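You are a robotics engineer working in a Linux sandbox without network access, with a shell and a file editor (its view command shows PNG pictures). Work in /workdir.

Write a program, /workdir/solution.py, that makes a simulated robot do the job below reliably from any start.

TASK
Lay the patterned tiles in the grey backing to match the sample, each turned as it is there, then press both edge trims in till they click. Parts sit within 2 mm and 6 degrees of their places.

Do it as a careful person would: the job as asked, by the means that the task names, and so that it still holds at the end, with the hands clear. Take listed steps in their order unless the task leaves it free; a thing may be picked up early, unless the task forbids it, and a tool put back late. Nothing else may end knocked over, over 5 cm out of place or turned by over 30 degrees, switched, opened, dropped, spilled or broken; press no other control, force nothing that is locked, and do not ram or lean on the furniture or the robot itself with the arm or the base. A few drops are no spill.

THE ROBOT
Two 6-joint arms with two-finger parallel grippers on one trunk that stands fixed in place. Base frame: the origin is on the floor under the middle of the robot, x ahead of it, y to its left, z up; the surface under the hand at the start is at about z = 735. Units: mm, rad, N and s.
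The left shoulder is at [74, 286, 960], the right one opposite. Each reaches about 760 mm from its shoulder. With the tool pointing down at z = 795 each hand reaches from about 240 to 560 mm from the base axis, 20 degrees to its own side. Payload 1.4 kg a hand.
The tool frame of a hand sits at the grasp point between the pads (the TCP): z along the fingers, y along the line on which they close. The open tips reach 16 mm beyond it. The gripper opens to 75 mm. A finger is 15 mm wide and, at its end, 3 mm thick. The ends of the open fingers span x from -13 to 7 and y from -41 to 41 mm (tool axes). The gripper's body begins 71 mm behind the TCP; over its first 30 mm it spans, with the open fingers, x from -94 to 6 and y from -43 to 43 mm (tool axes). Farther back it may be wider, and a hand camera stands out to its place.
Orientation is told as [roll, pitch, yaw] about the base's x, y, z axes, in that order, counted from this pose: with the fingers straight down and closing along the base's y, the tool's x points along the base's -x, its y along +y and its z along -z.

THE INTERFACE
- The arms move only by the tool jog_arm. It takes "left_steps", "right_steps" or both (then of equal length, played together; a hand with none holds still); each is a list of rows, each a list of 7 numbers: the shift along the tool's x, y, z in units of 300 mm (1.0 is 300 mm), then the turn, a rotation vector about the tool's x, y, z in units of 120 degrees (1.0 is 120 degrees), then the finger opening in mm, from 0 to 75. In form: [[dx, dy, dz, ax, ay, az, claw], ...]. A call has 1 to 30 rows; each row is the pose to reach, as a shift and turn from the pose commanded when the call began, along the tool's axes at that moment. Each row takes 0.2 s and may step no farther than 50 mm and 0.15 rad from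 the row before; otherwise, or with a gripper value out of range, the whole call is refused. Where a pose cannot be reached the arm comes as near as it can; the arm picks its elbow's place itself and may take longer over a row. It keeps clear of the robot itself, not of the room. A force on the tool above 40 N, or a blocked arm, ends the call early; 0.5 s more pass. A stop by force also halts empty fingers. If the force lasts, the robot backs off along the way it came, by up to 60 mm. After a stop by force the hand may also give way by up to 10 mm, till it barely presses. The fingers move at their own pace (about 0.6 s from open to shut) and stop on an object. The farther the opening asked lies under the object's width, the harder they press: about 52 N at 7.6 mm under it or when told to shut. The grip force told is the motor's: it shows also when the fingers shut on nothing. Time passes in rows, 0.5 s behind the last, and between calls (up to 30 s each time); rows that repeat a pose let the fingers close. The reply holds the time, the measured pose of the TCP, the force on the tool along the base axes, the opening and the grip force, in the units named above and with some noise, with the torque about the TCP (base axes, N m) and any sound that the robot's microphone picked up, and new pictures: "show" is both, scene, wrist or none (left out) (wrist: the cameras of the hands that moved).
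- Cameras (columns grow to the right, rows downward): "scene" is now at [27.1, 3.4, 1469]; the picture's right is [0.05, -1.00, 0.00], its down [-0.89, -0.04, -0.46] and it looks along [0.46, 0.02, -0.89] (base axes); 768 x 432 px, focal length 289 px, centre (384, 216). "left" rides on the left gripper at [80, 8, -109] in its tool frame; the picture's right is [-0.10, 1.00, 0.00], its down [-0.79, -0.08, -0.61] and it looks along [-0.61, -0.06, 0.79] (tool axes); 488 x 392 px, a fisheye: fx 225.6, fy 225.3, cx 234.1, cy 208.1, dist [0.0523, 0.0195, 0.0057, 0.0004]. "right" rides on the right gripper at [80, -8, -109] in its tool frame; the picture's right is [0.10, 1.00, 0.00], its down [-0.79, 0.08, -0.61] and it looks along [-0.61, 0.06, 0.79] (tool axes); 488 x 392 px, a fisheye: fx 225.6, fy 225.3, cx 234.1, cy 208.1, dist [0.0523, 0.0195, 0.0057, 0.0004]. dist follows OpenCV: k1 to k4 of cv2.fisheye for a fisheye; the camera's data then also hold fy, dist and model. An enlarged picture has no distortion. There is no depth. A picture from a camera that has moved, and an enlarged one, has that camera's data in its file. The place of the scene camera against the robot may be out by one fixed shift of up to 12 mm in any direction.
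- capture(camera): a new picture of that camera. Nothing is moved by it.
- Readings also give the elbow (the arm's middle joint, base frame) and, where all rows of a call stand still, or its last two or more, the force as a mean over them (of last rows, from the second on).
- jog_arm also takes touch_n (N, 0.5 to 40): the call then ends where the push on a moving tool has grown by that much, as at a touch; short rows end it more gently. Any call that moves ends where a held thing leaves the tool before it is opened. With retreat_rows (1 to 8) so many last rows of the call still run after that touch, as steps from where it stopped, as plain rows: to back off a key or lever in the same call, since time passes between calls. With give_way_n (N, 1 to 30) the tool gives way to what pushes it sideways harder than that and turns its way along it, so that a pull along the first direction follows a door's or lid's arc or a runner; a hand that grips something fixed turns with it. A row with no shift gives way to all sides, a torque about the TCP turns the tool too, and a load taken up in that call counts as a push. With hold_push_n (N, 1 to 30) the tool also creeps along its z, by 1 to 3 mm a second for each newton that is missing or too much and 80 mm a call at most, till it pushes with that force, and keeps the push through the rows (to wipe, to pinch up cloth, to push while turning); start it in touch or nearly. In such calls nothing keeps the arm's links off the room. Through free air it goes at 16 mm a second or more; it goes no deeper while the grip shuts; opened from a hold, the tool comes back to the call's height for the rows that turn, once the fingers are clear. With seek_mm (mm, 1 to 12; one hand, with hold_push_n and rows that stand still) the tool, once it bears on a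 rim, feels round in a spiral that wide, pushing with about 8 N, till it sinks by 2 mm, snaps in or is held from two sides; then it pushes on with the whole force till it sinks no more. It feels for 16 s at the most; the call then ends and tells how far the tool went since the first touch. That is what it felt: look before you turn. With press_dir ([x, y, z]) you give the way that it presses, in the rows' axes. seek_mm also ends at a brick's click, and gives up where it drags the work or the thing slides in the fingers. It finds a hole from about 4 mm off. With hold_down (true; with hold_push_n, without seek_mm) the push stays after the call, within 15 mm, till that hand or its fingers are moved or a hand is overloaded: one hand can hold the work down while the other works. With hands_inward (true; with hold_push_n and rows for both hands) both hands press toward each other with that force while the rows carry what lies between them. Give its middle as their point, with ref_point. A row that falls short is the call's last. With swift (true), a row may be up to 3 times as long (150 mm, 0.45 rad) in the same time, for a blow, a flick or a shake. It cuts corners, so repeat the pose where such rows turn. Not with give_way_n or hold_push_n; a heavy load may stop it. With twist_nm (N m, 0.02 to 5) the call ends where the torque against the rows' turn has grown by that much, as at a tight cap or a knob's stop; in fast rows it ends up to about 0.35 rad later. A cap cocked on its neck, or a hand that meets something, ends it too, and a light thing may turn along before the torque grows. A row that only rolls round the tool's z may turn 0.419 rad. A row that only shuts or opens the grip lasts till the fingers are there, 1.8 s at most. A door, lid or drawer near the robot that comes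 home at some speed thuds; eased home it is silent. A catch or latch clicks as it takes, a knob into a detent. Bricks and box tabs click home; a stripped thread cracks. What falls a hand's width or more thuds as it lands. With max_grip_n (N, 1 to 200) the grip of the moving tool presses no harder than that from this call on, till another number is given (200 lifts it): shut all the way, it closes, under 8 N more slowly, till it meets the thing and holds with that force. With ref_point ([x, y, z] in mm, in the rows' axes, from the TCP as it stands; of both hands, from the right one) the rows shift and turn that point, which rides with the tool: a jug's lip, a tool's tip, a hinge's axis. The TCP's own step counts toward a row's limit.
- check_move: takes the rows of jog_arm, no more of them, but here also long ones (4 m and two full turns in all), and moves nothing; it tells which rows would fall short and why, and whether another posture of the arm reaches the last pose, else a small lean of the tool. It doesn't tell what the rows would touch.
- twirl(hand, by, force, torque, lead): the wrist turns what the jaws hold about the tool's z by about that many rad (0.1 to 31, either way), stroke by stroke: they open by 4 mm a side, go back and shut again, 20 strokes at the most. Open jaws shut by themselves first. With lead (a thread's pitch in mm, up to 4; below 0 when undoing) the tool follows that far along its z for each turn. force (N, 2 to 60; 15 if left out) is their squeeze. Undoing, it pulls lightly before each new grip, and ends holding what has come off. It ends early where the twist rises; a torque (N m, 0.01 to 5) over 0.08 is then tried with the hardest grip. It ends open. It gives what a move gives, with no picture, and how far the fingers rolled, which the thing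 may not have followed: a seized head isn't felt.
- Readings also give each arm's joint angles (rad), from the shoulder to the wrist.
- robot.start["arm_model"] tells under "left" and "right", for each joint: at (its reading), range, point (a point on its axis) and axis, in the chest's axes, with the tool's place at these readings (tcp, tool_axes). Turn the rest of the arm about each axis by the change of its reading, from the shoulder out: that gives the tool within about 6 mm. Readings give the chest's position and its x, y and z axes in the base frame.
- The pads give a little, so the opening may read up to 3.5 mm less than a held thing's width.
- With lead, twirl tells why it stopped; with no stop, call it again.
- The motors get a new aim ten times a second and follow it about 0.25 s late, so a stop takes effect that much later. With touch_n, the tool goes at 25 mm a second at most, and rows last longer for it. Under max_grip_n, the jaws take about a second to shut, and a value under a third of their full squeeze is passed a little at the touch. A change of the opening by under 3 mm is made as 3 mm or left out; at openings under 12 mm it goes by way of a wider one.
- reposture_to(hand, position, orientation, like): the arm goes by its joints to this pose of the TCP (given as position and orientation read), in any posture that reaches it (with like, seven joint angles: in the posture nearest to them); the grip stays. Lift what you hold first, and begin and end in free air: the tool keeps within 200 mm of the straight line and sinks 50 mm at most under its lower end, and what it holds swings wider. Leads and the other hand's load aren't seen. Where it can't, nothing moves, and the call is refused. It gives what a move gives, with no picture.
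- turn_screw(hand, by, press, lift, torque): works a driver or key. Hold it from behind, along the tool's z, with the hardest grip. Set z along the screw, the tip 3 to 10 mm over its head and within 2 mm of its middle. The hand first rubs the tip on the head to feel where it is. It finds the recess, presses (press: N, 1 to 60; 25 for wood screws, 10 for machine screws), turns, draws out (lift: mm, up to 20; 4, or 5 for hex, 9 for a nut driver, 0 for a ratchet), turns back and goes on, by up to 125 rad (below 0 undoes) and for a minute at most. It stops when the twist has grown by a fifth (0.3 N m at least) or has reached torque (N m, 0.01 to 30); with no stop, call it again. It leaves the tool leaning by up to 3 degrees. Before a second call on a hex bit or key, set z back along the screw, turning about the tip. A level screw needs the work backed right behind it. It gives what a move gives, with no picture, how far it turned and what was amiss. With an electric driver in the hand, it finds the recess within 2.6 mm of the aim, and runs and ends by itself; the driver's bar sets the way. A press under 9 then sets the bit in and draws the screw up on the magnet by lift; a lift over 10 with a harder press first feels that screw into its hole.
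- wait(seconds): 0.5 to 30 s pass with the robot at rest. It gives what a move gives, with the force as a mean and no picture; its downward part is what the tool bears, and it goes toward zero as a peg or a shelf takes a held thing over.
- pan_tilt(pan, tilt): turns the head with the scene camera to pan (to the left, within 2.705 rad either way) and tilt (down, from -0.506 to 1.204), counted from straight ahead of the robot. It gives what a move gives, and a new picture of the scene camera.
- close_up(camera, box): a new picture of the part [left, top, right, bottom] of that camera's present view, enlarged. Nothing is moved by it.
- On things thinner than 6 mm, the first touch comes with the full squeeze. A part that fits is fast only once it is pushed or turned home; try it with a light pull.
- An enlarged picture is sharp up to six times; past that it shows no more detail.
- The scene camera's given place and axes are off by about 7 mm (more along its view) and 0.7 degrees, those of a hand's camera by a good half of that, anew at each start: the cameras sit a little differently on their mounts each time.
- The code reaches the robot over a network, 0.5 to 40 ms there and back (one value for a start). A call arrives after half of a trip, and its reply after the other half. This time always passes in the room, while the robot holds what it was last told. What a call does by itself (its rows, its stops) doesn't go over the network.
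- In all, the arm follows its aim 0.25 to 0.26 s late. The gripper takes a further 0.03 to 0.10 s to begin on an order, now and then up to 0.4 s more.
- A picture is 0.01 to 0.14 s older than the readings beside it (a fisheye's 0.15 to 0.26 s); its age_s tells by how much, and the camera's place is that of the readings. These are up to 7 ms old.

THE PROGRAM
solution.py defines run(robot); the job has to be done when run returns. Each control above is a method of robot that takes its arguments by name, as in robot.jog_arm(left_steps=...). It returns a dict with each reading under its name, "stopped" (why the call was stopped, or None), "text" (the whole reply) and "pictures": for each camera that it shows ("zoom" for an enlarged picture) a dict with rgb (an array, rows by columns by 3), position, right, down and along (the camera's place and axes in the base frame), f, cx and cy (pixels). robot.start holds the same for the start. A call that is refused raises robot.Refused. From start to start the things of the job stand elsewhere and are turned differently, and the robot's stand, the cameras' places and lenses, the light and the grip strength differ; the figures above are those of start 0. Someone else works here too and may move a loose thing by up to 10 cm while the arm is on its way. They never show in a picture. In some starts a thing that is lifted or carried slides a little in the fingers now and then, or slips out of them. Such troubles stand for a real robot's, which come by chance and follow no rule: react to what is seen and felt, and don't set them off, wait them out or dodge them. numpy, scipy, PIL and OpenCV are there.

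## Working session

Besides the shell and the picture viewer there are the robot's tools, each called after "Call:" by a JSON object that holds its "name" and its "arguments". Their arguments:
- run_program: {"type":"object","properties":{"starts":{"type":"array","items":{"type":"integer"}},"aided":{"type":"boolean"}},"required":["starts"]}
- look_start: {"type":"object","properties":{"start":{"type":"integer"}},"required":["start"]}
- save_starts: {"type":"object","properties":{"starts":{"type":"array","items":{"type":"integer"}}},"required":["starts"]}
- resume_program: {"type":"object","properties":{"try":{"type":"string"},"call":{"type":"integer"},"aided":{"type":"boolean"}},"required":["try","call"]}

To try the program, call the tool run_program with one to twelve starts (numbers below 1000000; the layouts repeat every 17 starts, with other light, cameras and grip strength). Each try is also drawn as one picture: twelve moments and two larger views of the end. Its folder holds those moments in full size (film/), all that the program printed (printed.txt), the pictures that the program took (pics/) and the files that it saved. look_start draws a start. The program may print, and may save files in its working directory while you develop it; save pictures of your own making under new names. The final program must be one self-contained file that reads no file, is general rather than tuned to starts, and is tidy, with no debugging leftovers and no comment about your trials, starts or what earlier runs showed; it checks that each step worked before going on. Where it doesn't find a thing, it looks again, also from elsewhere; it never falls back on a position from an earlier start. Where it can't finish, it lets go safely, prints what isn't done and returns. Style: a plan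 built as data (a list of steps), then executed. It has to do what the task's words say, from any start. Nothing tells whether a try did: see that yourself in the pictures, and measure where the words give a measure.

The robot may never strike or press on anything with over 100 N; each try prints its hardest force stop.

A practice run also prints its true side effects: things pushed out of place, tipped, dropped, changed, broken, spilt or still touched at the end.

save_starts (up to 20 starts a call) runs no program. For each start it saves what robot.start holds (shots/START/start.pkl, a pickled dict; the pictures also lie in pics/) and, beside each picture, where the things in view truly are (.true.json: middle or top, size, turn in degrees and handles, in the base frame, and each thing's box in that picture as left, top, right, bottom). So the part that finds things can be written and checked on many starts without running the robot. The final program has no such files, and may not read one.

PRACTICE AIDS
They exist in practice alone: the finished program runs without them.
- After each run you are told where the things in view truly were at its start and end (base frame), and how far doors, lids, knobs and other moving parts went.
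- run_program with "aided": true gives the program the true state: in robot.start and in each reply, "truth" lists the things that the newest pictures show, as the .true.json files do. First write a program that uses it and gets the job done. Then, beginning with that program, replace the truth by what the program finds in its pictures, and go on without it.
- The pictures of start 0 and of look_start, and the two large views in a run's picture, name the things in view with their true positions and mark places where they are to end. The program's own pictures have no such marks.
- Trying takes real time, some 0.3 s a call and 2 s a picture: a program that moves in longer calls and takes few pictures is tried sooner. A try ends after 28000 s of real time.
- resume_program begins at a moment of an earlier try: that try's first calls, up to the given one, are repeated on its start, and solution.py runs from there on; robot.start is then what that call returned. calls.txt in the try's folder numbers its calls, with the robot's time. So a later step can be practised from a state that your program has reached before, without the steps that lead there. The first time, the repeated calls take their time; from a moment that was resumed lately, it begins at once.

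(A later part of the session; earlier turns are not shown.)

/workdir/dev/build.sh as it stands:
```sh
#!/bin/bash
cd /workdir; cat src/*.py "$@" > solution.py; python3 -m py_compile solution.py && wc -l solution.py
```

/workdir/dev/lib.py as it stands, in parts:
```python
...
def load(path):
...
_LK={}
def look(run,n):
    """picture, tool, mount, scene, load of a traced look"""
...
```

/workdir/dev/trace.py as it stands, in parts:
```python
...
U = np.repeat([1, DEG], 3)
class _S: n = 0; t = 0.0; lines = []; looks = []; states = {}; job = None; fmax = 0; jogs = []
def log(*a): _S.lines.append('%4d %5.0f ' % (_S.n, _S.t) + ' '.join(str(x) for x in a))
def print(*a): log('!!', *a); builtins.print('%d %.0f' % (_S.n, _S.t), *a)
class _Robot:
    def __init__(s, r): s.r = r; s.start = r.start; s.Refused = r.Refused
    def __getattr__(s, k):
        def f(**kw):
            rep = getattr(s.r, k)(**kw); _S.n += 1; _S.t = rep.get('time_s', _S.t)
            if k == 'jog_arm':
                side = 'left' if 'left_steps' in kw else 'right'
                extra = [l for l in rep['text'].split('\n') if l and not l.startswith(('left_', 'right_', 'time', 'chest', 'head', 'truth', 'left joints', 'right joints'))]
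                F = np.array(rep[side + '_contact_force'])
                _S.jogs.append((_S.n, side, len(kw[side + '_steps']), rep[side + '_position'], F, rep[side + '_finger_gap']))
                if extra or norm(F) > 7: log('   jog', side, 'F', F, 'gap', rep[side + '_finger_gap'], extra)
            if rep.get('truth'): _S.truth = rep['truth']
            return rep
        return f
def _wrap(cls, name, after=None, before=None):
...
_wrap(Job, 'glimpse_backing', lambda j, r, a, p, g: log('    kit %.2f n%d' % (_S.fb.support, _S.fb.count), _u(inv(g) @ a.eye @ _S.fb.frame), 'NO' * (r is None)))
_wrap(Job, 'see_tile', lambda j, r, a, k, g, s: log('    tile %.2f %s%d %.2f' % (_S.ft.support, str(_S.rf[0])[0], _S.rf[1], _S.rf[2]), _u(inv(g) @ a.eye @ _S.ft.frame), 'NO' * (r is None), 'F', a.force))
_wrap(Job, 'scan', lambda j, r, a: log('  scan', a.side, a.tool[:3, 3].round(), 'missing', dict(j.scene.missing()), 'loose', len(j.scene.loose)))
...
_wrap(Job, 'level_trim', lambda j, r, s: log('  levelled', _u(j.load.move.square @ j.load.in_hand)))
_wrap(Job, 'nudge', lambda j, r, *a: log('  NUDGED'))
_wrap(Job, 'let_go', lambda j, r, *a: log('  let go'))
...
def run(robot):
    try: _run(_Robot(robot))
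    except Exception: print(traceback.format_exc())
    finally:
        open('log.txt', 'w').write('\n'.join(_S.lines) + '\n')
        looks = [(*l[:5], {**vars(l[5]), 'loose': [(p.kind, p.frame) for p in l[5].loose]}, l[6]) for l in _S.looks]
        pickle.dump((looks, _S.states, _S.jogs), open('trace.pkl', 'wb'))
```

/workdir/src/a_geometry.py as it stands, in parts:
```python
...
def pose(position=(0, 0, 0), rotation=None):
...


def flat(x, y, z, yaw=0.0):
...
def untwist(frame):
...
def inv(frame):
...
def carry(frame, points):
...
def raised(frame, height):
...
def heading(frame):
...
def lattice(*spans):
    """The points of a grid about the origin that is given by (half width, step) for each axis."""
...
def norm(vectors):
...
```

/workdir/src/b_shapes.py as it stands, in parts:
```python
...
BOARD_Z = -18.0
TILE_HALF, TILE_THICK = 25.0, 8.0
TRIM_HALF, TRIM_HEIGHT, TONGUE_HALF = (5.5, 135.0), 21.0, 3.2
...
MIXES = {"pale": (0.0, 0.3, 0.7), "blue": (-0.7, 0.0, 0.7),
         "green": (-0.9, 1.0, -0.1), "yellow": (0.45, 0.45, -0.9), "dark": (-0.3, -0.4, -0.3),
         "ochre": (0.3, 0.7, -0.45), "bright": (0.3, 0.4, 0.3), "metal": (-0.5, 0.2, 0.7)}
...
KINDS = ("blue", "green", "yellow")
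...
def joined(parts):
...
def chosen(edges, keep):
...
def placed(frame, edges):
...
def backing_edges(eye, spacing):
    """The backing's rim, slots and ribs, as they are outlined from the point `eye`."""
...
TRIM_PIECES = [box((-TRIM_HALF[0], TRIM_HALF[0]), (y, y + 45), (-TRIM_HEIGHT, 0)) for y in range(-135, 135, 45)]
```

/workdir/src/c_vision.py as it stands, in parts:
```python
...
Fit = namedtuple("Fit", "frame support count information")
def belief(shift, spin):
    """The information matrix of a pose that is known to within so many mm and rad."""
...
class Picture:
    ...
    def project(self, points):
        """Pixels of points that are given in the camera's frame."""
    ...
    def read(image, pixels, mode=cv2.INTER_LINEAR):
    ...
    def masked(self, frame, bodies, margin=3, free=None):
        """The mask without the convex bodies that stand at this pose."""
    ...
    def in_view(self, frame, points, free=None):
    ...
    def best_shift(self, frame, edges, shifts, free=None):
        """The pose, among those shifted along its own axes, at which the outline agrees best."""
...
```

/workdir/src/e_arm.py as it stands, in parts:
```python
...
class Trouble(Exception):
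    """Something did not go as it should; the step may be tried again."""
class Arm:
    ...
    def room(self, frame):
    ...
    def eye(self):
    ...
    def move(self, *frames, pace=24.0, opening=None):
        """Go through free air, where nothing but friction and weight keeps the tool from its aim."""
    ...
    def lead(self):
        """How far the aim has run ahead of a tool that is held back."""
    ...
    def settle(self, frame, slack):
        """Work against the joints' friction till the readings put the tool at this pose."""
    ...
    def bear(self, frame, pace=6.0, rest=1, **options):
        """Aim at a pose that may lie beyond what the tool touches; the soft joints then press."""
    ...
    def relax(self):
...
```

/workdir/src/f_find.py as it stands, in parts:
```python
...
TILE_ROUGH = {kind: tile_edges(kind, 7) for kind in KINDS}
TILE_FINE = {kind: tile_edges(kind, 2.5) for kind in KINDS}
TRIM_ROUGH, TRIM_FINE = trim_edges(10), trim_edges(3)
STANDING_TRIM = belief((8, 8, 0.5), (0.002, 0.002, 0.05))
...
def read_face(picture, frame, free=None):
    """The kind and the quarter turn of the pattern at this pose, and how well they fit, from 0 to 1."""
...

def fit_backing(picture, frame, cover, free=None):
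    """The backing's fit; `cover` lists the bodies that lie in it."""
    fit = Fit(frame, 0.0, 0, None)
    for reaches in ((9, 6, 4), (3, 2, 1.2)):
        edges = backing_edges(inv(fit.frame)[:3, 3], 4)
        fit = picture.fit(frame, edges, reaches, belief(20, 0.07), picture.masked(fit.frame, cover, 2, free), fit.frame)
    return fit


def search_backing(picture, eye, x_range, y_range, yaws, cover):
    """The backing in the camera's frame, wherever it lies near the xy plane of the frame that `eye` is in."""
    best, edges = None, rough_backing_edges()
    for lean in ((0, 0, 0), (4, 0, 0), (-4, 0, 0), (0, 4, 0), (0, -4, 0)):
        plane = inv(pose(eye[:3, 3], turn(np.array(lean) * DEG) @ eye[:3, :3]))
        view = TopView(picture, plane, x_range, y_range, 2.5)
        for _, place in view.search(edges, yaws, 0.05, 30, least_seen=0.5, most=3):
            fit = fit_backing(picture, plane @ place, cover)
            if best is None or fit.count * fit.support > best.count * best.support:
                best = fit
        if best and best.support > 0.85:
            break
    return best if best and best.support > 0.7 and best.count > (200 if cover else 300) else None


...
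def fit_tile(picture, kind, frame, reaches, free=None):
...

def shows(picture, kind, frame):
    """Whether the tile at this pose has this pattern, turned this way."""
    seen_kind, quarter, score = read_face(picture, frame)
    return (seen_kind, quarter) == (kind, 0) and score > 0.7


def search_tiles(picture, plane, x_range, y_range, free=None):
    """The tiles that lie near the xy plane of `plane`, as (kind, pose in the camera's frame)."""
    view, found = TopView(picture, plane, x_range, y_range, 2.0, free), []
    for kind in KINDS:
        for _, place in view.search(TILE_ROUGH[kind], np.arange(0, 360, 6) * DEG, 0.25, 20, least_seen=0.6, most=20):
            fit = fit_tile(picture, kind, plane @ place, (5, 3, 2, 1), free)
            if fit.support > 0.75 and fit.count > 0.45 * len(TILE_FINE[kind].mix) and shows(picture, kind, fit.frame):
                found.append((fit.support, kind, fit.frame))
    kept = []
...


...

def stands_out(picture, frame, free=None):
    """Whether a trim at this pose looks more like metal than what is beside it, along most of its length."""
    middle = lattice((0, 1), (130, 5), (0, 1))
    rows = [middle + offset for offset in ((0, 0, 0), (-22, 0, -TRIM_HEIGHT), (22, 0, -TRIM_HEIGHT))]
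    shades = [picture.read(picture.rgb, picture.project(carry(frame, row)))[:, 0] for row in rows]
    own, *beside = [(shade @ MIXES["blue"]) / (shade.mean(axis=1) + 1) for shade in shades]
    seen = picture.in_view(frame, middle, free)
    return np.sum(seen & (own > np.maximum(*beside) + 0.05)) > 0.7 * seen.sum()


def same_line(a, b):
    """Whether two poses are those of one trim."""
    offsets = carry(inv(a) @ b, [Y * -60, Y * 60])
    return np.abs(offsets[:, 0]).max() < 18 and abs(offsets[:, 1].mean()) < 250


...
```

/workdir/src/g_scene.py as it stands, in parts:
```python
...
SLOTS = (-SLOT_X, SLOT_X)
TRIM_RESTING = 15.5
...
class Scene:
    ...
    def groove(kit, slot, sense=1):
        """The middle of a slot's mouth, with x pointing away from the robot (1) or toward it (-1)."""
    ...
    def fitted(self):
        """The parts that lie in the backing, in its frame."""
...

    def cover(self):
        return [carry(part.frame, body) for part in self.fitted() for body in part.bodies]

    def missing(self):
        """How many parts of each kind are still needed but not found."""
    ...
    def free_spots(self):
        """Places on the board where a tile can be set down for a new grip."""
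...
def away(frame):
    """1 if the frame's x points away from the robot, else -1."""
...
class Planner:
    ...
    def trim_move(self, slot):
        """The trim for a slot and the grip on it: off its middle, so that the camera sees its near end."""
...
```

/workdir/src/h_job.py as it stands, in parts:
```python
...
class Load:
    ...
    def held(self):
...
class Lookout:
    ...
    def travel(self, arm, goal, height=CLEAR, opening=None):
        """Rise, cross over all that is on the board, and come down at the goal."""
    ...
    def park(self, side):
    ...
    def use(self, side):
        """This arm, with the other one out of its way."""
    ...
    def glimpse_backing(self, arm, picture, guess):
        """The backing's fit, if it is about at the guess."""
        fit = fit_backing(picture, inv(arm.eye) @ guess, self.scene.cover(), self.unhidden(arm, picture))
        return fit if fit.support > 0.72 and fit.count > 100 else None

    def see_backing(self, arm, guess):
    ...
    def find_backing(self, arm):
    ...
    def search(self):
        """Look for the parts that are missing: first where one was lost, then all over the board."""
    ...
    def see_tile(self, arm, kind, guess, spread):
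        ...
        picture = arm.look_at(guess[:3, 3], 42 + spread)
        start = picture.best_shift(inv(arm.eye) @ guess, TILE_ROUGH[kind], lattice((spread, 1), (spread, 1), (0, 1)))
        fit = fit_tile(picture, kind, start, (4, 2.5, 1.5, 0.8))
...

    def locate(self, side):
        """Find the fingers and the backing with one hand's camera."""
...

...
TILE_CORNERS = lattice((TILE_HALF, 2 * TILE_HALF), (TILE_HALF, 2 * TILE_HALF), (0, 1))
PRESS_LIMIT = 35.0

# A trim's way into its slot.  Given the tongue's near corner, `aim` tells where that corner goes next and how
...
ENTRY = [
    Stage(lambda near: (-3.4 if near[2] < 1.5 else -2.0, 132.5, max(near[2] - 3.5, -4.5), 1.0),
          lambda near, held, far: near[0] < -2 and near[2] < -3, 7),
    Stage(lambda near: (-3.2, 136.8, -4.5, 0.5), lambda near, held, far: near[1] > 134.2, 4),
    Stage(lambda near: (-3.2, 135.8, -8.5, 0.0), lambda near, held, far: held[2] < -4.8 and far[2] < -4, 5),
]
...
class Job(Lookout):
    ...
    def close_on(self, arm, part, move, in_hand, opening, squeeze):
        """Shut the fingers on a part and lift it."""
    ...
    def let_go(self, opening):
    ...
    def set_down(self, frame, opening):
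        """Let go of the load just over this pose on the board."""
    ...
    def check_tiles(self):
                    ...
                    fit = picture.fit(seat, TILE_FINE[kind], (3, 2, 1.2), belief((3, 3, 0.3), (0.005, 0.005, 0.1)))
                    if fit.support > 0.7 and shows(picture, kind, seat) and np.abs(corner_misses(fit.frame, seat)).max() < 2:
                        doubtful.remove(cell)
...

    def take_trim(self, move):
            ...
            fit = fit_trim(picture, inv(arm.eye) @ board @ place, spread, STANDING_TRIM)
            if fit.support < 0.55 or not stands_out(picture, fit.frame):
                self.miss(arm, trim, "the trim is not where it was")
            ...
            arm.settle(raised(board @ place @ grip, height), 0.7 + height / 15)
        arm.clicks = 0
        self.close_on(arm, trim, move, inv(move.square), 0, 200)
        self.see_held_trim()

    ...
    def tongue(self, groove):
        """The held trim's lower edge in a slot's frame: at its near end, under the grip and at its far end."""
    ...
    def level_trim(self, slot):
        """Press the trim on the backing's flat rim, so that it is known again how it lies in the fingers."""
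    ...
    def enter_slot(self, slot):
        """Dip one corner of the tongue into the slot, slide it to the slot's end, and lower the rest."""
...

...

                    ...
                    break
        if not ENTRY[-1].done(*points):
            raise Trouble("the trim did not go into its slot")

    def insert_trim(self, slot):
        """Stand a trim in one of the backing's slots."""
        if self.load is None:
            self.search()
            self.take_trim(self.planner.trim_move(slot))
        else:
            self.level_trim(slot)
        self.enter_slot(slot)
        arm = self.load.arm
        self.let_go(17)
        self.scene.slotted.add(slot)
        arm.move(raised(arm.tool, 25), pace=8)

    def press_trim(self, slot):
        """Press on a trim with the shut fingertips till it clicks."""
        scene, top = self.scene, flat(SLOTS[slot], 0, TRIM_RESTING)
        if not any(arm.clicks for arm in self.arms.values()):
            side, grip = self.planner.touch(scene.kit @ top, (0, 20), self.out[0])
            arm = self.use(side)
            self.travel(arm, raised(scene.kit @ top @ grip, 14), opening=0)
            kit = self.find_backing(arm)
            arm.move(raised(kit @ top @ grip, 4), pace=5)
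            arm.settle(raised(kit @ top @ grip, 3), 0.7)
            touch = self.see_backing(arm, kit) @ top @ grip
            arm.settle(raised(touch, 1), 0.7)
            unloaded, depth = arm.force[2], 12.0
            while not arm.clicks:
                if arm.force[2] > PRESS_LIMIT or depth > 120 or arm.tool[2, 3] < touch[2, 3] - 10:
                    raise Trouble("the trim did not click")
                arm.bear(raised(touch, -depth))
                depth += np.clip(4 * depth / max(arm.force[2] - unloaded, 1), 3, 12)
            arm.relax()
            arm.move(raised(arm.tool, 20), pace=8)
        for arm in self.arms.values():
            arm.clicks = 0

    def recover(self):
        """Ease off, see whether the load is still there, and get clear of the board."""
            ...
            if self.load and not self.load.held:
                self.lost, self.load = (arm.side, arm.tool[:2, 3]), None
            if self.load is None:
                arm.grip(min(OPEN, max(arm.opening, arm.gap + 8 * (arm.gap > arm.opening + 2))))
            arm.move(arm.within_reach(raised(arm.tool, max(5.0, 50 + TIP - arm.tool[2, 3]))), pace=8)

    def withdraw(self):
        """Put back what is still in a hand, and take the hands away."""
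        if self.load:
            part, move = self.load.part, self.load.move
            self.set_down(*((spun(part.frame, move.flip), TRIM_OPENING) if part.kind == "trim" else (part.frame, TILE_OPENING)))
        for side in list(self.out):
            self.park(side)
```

View /tmp/m.png

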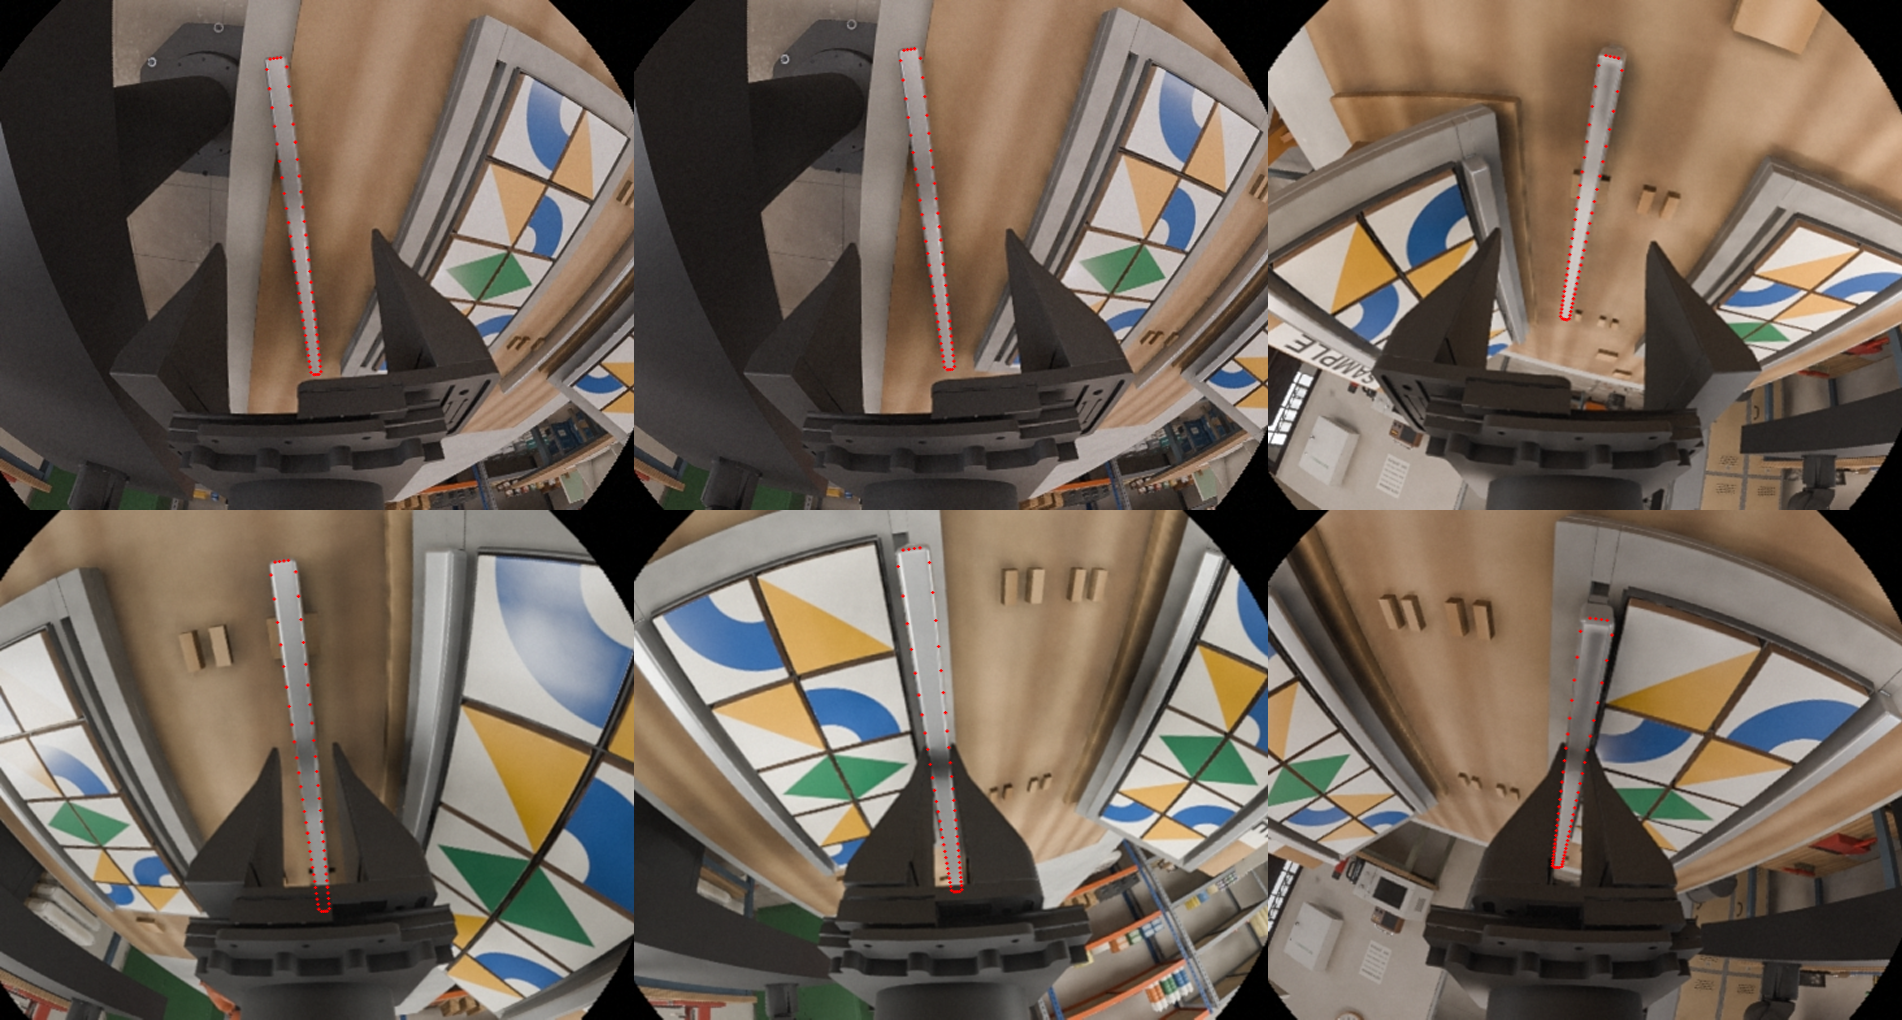

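```bash
cd /workdir && python3 - <<'EOF'
p='src/f_find.py'; s=open(p).read()
old=s[s.index("def fit_backing("):s.index("def search_backing(")]
new='''def fit_backing(picture, frame, contents, free=None):
    """The fit of the backing with the parts that lie in it, whose patterns help."""
    fit = Fit(frame, 0.0, 0, None)
    bodies = [carry(part.frame, body) for part in contents for body in part.bodies]
    patterns = [placed(part.frame, TILE_PATTERN[part.kind]) for part in contents if part.kind in KINDS]
    for reaches in ((9, 6, 4), (3, 2, 1.2)):
        edges = backing_edges(inv(fit.frame)[:3, 3], 4)
        edges = chosen(edges, picture.in_view(fit.frame, edges.points, picture.masked(fit.frame, bodies, 2)))
        fit = picture.fit(frame, joined([edges] + patterns), reaches, belief(20, 0.07), free, fit.frame)
    return fit


'''
s=s.replace(old,new)
s=s.replace("def search_backing(picture, eye, x_range, y_range, yaws, cover):","def search_backing(picture, eye, x_range, y_range, yaws, contents):")
s=s.replace("fit_backing(picture, plane @ place, cover)","fit_backing(picture, plane @ place, contents)")
s=s.replace("best.count > (200 if cover else 300)","best.count > 250")
s=s.replace('''TRIM_ROUGH, TRIM_FINE''','''TILE_PATTERN = {kind: chosen(edges, np.abs(edges.points).max(axis=1) < TILE_HALF - 2) for kind, edges in TILE_FINE.items()}
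TRIM_ROUGH, TRIM_FINE''',1)
s=s.replace('''def shows(picture, kind, frame):
    """Whether the tile at this pose has this pattern, turned this way."""
    seen_kind, quarter, score = read_face(picture, frame)
    return (seen_kind, quarter) == (kind, 0) and score > 0.7
''','''def refit_tile(picture, kind, frame, spread):
    """The best fit of a tile within `spread` of a pose; several depths are tried, as its side can pass for its top."""
    shifts, ray = lattice((spread, 1), (spread, 1), (0, 1)), frame[:3, 3] / norm(frame[:3, 3])
    best = None
    for depth in (0, 7, -7, 15, -15):
        start = picture.best_shift(pose(ray * depth) @ frame, TILE_ROUGH[kind], shifts)
        fit = fit_tile(picture, kind, start, (4, 2.5, 1.5, 0.8))
        best = fit if best is None or fit.count > best.count else best
        if best.support > 0.92:
            break
    return best


def shows(picture, kind, frame, clearness):
    """Whether the tile at this pose has this pattern, turned this way."""
    seen_kind, quarter, score = read_face(picture, frame)
    return (seen_kind, quarter) == (kind, 0) and score > clearness
''')
s=s.replace("shows(picture, kind, fit.frame):","shows(picture, kind, fit.frame, 0.55):")
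old=s[s.index("def stands_out("):s.index("def same_line(")]
new='''def stands_out(picture, frame, free=None):
    """Whether a trim at this pose looks more like metal than the board on both sides, along most of its length."""
    middle = lattice((0, 1), (130, 5), (0, 1))

    def metal(offset):
        shade = picture.read(picture.rgb, picture.project(carry(frame, middle + offset)))[:, 0]
        return (shade @ MIXES["blue"]) / (shade.mean(axis=1) + 1)

    beside = [np.min([metal((side * x, 0, -TRIM_HEIGHT)) for x in (10, 16, 24)], axis=0) for side in (-1, 1)]
    seen = picture.in_view(frame, middle, free)
    return np.sum(seen & (metal(0) > np.maximum(*beside) + 0.05)) > 0.7 * seen.sum()


'''
s=s.replace(old,new)
open(p,'w').write(s)
p='src/g_scene.py'; s=open(p).read()
s=s.replace('''    def cover(self):
        return [carry(part.frame, body) for part in self.fitted() for body in part.bodies]

''','')
open(p,'w').write(s)
p='src/h_job.py'; s=open(p).read()
s=s.replace("scene.cover()","scene.fitted()")
old=s[s.index("        start = picture.best_shift(inv(arm.eye) @ guess, TILE_ROUGH"):s.index("    def locate(")]
new='''        fit = refit_tile(picture, kind, inv(arm.eye) @ guess, spread)
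        return arm.eye @ fit.frame if fit.support > 0.65 and shows(picture, kind, fit.frame, 0.25) else None

'''
s=s.replace(old,new)
s=s.replace("shows(picture, kind, seat)","shows(picture, kind, seat, 0.4)")
s=s.replace("if fit.support < 0.55 or not stands_out(picture, fit.frame):","if fit.support < 0.55:")
open(p,'w').write(s)
EOF
cat > dev/v3.py <<'EOF'
exec(open('/workdir/dev/lib.py').read())
for run,ns in(('013_start9',range(370,470)),('013_start0',range(349,470))):
  look(run,3)
  for n in ns:
    if n not in _LK[run] or 'zoom' in _LK[run][n][-1]: continue
    p,tool,mount,sc,ld=look(run,n); eye=tool@mount; free=p.free
    if ld: free=p.masked(inv(mount)@ld[1],TRIM_PIECES,3,free)
    t=time.time(); f=fit_backing(p,inv(eye)@sc.kit,sc.fitted(),free); S=np.sqrt(np.diag(np.linalg.inv(f.information+1e-9*np.eye(6))))
    print(n,'%.2f'%f.support,f.count,untwist(eye@f.frame)/U,'sd',S/U,'%.2fs'%(time.time()-t))
EOF
python3 dev/v3.py | cut -c1-130 | awk 'NR%2==0 || NR>60'
```

```text
372 0.97 631 [-0.25  0.95  0.3   0.08  0.19 -0.2 ] sd [0.09 0.08 0.16 0.09 0.21 0.04] 0.03s
377 0.94 412 [ 1.33  2.02  0.23 -0.01 -0.23  0.15] sd [0.14 0.08 0.18 0.11 0.11 0.08] 0.02s
386 0.96 439 [ 0.23  0.09  0.77 -0.26  0.04 -0.3 ] sd [0.17 0.09 0.2  0.09 0.13 0.08] 0.02s
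393 0.96 413 [ 0.55  0.97  1.21 -0.21  0.24  0.  ] sd [0.2  0.09 0.19 0.09 0.12 0.09] 0.02s
397 0.93 397 [ 0.68  1.41  1.23 -0.3   0.18  0.11] sd [0.2  0.09 0.19 0.09 0.12 0.09] 0.02s
401 0.97 358 [-0.37  1.62  0.63 -0.21  0.36 -0.07] sd [0.16 0.09 0.17 0.11 0.13 0.08] 0.02s
405 0.98 357 [-0.08  1.08  0.73 -0.24  0.14 -0.15] sd [0.16 0.09 0.17 0.11 0.13 0.08] 0.02s
412 0.91 334 [ 1.18  1.94 -0.4   0.11 -0.56  0.05] sd [0.24 0.1  0.26 0.18 0.24 0.12] 0.02s
423 0.95 483 [ 0.52 -0.29 -0.13  0.03  0.02  0.25] sd [0.08 0.12 0.22 0.11 0.26 0.05] 0.02s
428 0.93 356 [ 1.95  1.62  0.04  0.31 -0.78 -0.22] sd [0.4  0.29 0.25 0.13 0.18 0.12] 0.02s
438 0.99 309 [ 0.89 -0.63 -0.35 -0.14 -0.52  0.05] sd [0.13 0.08 0.18 0.12 0.2  0.08] 0.02s
449 0.97 289 [ 0.77  0.75 -0.74 -0.21 -0.64  0.17] sd [0.16 0.08 0.17 0.11 0.21 0.08] 0.02s
461 0.97 288 [ 0.12 -0.33 -0.44 -0.17 -0.64  0.  ] sd [0.16 0.08 0.18 0.12 0.21 0.08] 0.02s
349 0.98 802 [-0.53 -0.97  0.41  0.1   0.23 -0.02] sd [0.05 0.09 0.11 0.07 0.11 0.03] 0.03s
353 1.00 410 [-0.34 -2.42  1.7  -0.52 -0.01 -0.16] sd [0.21 0.11 0.25 0.17 0.11 0.11] 0.02s
361 1.00 431 [-0.77 -0.98  0.96 -0.53  0.1  -0.25] sd [0.21 0.11 0.25 0.16 0.12 0.11] 0.02s
370 1.00 544 [ 1.44  2.35  1.39  0.1   0.26 -0.06] sd [0.11 0.08 0.16 0.09 0.12 0.07] 0.02s
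380 1.00 631 [ 1.13 -1.62  0.53 -0.08  0.39 -0.21] sd [0.08 0.08 0.13 0.08 0.1  0.05] 0.03s
385 0.99 424 [ 1.96 -1.93  0.18  0.    0.03 -0.51] sd [0.15 0.08 0.16 0.08 0.13 0.08] 0.02s
389 0.95 405 [ 1.44 -0.21  0.8   0.08  0.07 -0.28] sd [0.17 0.08 0.17 0.08 0.12 0.09] 0.02s
393 1.00 367 [ 1.56 -1.32  0.18 -0.05  0.08 -0.27] sd [0.14 0.08 0.16 0.09 0.14 0.07] 0.02s
397 1.00 366 [ 1.67 -1.44 -0.46 -0.03  0.22 -0.35] sd [0.14 0.08 0.15 0.09 0.13 0.07] 0.02s
404 1.00 476 [ 0.31  0.32  0.36  0.04 -0.01 -0.09] sd [0.12 0.07 0.15 0.09 0.14 0.07] 0.03s
414 1.00 455 [ 1.55  0.04  0.93  0.06 -0.06 -0.26] sd [0.14 0.09 0.17 0.09 0.15 0.07] 0.02s
418 0.98 426 [ 0.99  0.53  0.59 -0.01 -0.02 -0.1 ] sd [0.16 0.09 0.17 0.08 0.13 0.08] 0.02s
422 0.98 433 [ 1.74 -0.45  0.88  0.01  0.1  -0.36] sd [0.14 0.08 0.16 0.08 0.12 0.08] 0.03s
426 0.96 425 [ 2.12 -1.24  0.88  0.07  0.17 -0.49] sd [0.15 0.08 0.16 0.08 0.12 0.08] 0.02s
430 1.00 420 [ 1.61 -1.91  0.7  -0.04  0.29 -0.42] sd [0.13 0.08 0.15 0.08 0.13 0.07] 0.02s
437 0.98 353 [-0.59  0.32  0.98 -0.01 -0.05 -0.17] sd [0.12 0.21 0.11 0.09 0.12 0.06] 0.02s
451 1.00 264 [ 3.94 -2.64 -0.52 -0.45 -0.27 -0.23] sd [0.44 0.38 0.29 0.17 0.22 0.14] 0.02s
454 1.00 310 [ 3.63 -1.15  0.1  -0.49 -0.2  -0.1 ] sd [0.44 0.43 0.21 0.12 0.17 0.12] 0.02s
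459 0.98 378 [ 3.93 -0.65  0.59 -0.35 -0.26 -0.18] sd [0.33 0.37 0.21 0.11 0.16 0.1 ] 0.02s
462 1.00 314 [ 1.36  1.58  0.03  0.13  0.07 -0.05] sd [0.15 0.1  0.15 0.11 0.16 0.08] 0.02s
467 1.00 257 [ 1.13  1.49  0.12 -0.1   0.2  -0.06] sd [0.15 0.11 0.16 0.12 0.14 0.09] 0.02s
```

```bash
cd /workdir && python3 - <<'EOF'
p='src/h_job.py'; s=open(p).read()
s=s.replace('''PRESS_LIMIT = 35.0
''','''FIRM_PUSH, HARDEST_PUSH = 27.0, 34.0
''')
s=s.replace("lambda near, held, far: near[0] < -2 and near[2] < -3, 7),","lambda near, held, far: near[0] < -1.6 and near[2] < -3, 6),")
s=s.replace("lambda near, held, far: held[2] < -4.8 and far[2] < -4, 5),","lambda near, held, far: held[2] < -3.5 and far[2] < -2.5, 4),")
s=s.replace('''        if not ENTRY[-1].done(*points):
            raise Trouble("the trim did not go into its slot")
''','''        if not ENTRY[-1].done(*points):
            raise Trouble("the trim did not go into its slot")
        self.push(arm, arm.tool, FIRM_PUSH)
        if not arm.clicks and self.tongue(scene.groove(self.see_backing(arm, kit), slot, sense))[1, 2] > -5.3:
            raise Trouble("the trim is only part way in its slot")

    def push(self, arm, touch, limit):
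        """Press down from a light touch, some newtons more at a time, till there is a click or the limit is reached."""
        clicks, depth = arm.clicks, max(10.0, -arm.lead[2] + 3)
        while arm.clicks == clicks and arm.force[2] < limit and depth < 125:
            arm.bear(raised(touch, -depth))
            if arm.tool[2, 3] < touch[2, 3] - 10:
                raise Trouble("the fingers slid off the trim")
            depth += np.clip(4 * depth / max(arm.force[2], 1), 3, 12)
        arm.relax()
''')
old=s[s.index("    def insert_trim("):s.index("    def recover(")]
new='''    def insert_trim(self, slot):
        """Stand a trim in one of the backing's slots."""
        if self.load is None:
            self.search()
            self.take_trim(self.planner.trim_move(slot))
        elif not self.load.arm.clicks:
            self.level_trim(slot)
        arm = self.load.arm
        if not arm.clicks:
            self.enter_slot(slot)
        self.let_go(15)
        self.scene.slotted.add(slot)
        arm.move(raised(arm.tool, 25), pace=8)

    def press_trim(self, slot):
        """Press the middle of a trim down with the shut fingertips; it has to have clicked by then."""
        scene, top = self.scene, flat(SLOTS[slot], 0, TRIM_RESTING)
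        side, grip = self.planner.touch(scene.kit @ top, (0, 20), self.out[0])
        arm = self.use(side)
        self.travel(arm, raised(scene.kit @ top @ grip, 14), opening=0)
        kit = self.find_backing(arm)
        arm.move(raised(kit @ top @ grip, 4), pace=5)
        arm.settle(raised(kit @ top @ grip, 3), 0.7)
        touch = self.see_backing(arm, kit) @ top @ grip
        arm.settle(raised(touch, 1), 0.7)
        self.push(arm, touch, FIRM_PUSH if self.clicked else HARDEST_PUSH)
        arm.move(raised(arm.tool, 20), pace=8)
        if not self.clicked:
            raise Trouble("the trim did not click")

    @property
    def clicked(self):
        """Whether a click has been heard since the last trim was taken."""
        return any(arm.clicks for arm in self.arms.values())

'''
s=s.replace(old,new)
s=s.replace('''        arm.clicks = 0
        self.close_on(arm, trim''','''        for either in self.arms.values():
            either.clicks = 0
        self.close_on(arm, trim''')
old=s[s.index("    def withdraw("):]
new='''    def withdraw(self):
        """Set down on the board what is still in a hand, and take the hands away."""
        if load := self.load:
            yaw = heading(load.arm.tool @ load.in_hand)
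            height = BOARD_Z + (TRIM_HEIGHT if load.part.kind == "trim" else TILE_THICK)
            spots = [flat(*spot[:2, 3], height, yaw) for spot in self.scene.free_spots() or self.scene.spots]
            self.set_down(max(spots, key=lambda spot: load.arm.room(spot @ inv(load.in_hand))), load.arm.gap + 12)
        for side in list(self.out):
            self.park(side)
'''
s=s.replace(old,new)
# a snapped trim must not be pulled at
s=s.replace('''                self.lost, self.load = (arm.side, arm.tool[:2, 3]), None
''','''                self.lost, self.load = (arm.side, arm.tool[:2, 3]), None
            if self.load and self.load.part.kind == "trim" and arm.clicks:
                continue
''')
open(p,'w').write(s)
p='dev/trace.py'; s=open(p).read()
s=s.replace("            if rep.get('truth'): _S.truth = rep['truth']\n","""            for t in _things(rep):
                c = np.array(t['centre']); key = t['name']
                if not any(n == key and norm(c - o) < 2.5 for n, o in _S.seen):
                    _S.seen.append((key, c)); l = _S.job and _S.job.load
                    if not (l and l.part.kind in key and c[2] > 771): log('      TRUTH', key, c, t.get('yaw'), t.get('tilt'))
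""")
s=s.replace("class _S: n = 0;","def _things(rep):\n    t = rep.get('truth') or []\n    return [x for x in (t.get('things', []) if isinstance(t, dict) else t) if 'shirt' not in x['name']]\nclass _S: seen = []; n = 0;")
s=s.replace("def __init__(s, r): s.r = r;","def __init__(s, r): _S.seen = [(t['name'], np.array(t['centre'])) for t in _things(r.start)]; s.r = r;")
s=s.replace("""_wrap(Job, 'see_tile', lambda j, r, a, k, g, s: log('    tile""","""_rt = refit_tile
def refit_tile(p, k, f, s): _S.ft = _rt(p, k, f, s); _S.refits.append((_S.n, k, f, s, _S.ft.frame, _S.ft.support)); return _S.ft
_S.refits = []
_wrap(Job, 'see_tile', lambda j, r, a, k, g, s: log('    tile""")
s=s.replace("pickle.dump((looks, _S.states, _S.jogs)","pickle.dump((looks, _S.states, _S.jogs, _S.refits)")
s=s.replace("_wrap(Job, 'nudge',","_wrap(Job, 'push', lambda j, r, a, *k: log('  pushed; clicks', a.clicks))\n_wrap(Job, 'nudge',")
open(p,'w').write(s)
EOF
cat > dev/v4.py <<'EOF'
exec(open('/workdir/dev/lib.py').read())
for run,n,kind,near in(('013_start9',65,'yellow',(62,-311)),('013_start9',70,'yellow',(62,-311)),('013_start5',256,'green',(108,-226)),('013_start5',275,'green',(108,-226)),('013_start5',117,'yellow',(60,-315))):
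    p,tool,mount,sc,ld=look(run,n); eye=tool@mount; G=min(sc.loose,key=lambda t:norm(t.frame[:2,3]-near)).frame; t=time.time()
    f=refit_tile(p,kind,inv(eye)@G,16); print(f.support,untwist(eye@f.frame)/U,read_face(p,f.frame),time.time()-t)
EOF
python3 dev/v4.py; dev/build.sh dev/trace.py
```

```text
1.0 [  65.64 -316.89   -5.21   -0.57   -0.49  -93.1 ] ('yellow', 0, np.float32(0.9772287)) 0.025639057159423828
1.0 [  65.13 -314.31   -5.49   -0.39   -0.55  -92.74] ('yellow', 0, np.float32(0.9457189)) 0.027028322219848633
0.7916666666666666 [ 112.06 -225.33   -1.93   -0.94    0.27  179.97] ('green', 0, np.float32(0.60377234)) 0.06530022621154785
0.7833333333333333 [ 111.64 -224.84   -1.41   -1.44    0.54  179.83] ('green', 0, np.float32(0.49872744)) 0.06478381156921387
0.8301886792452831 [  60.31 -315.     -1.53   -0.56   -0.45  -92.51] ('yellow', 0, np.float32(0.82318276)) 0.06175398826599121
1710 solution.py
```

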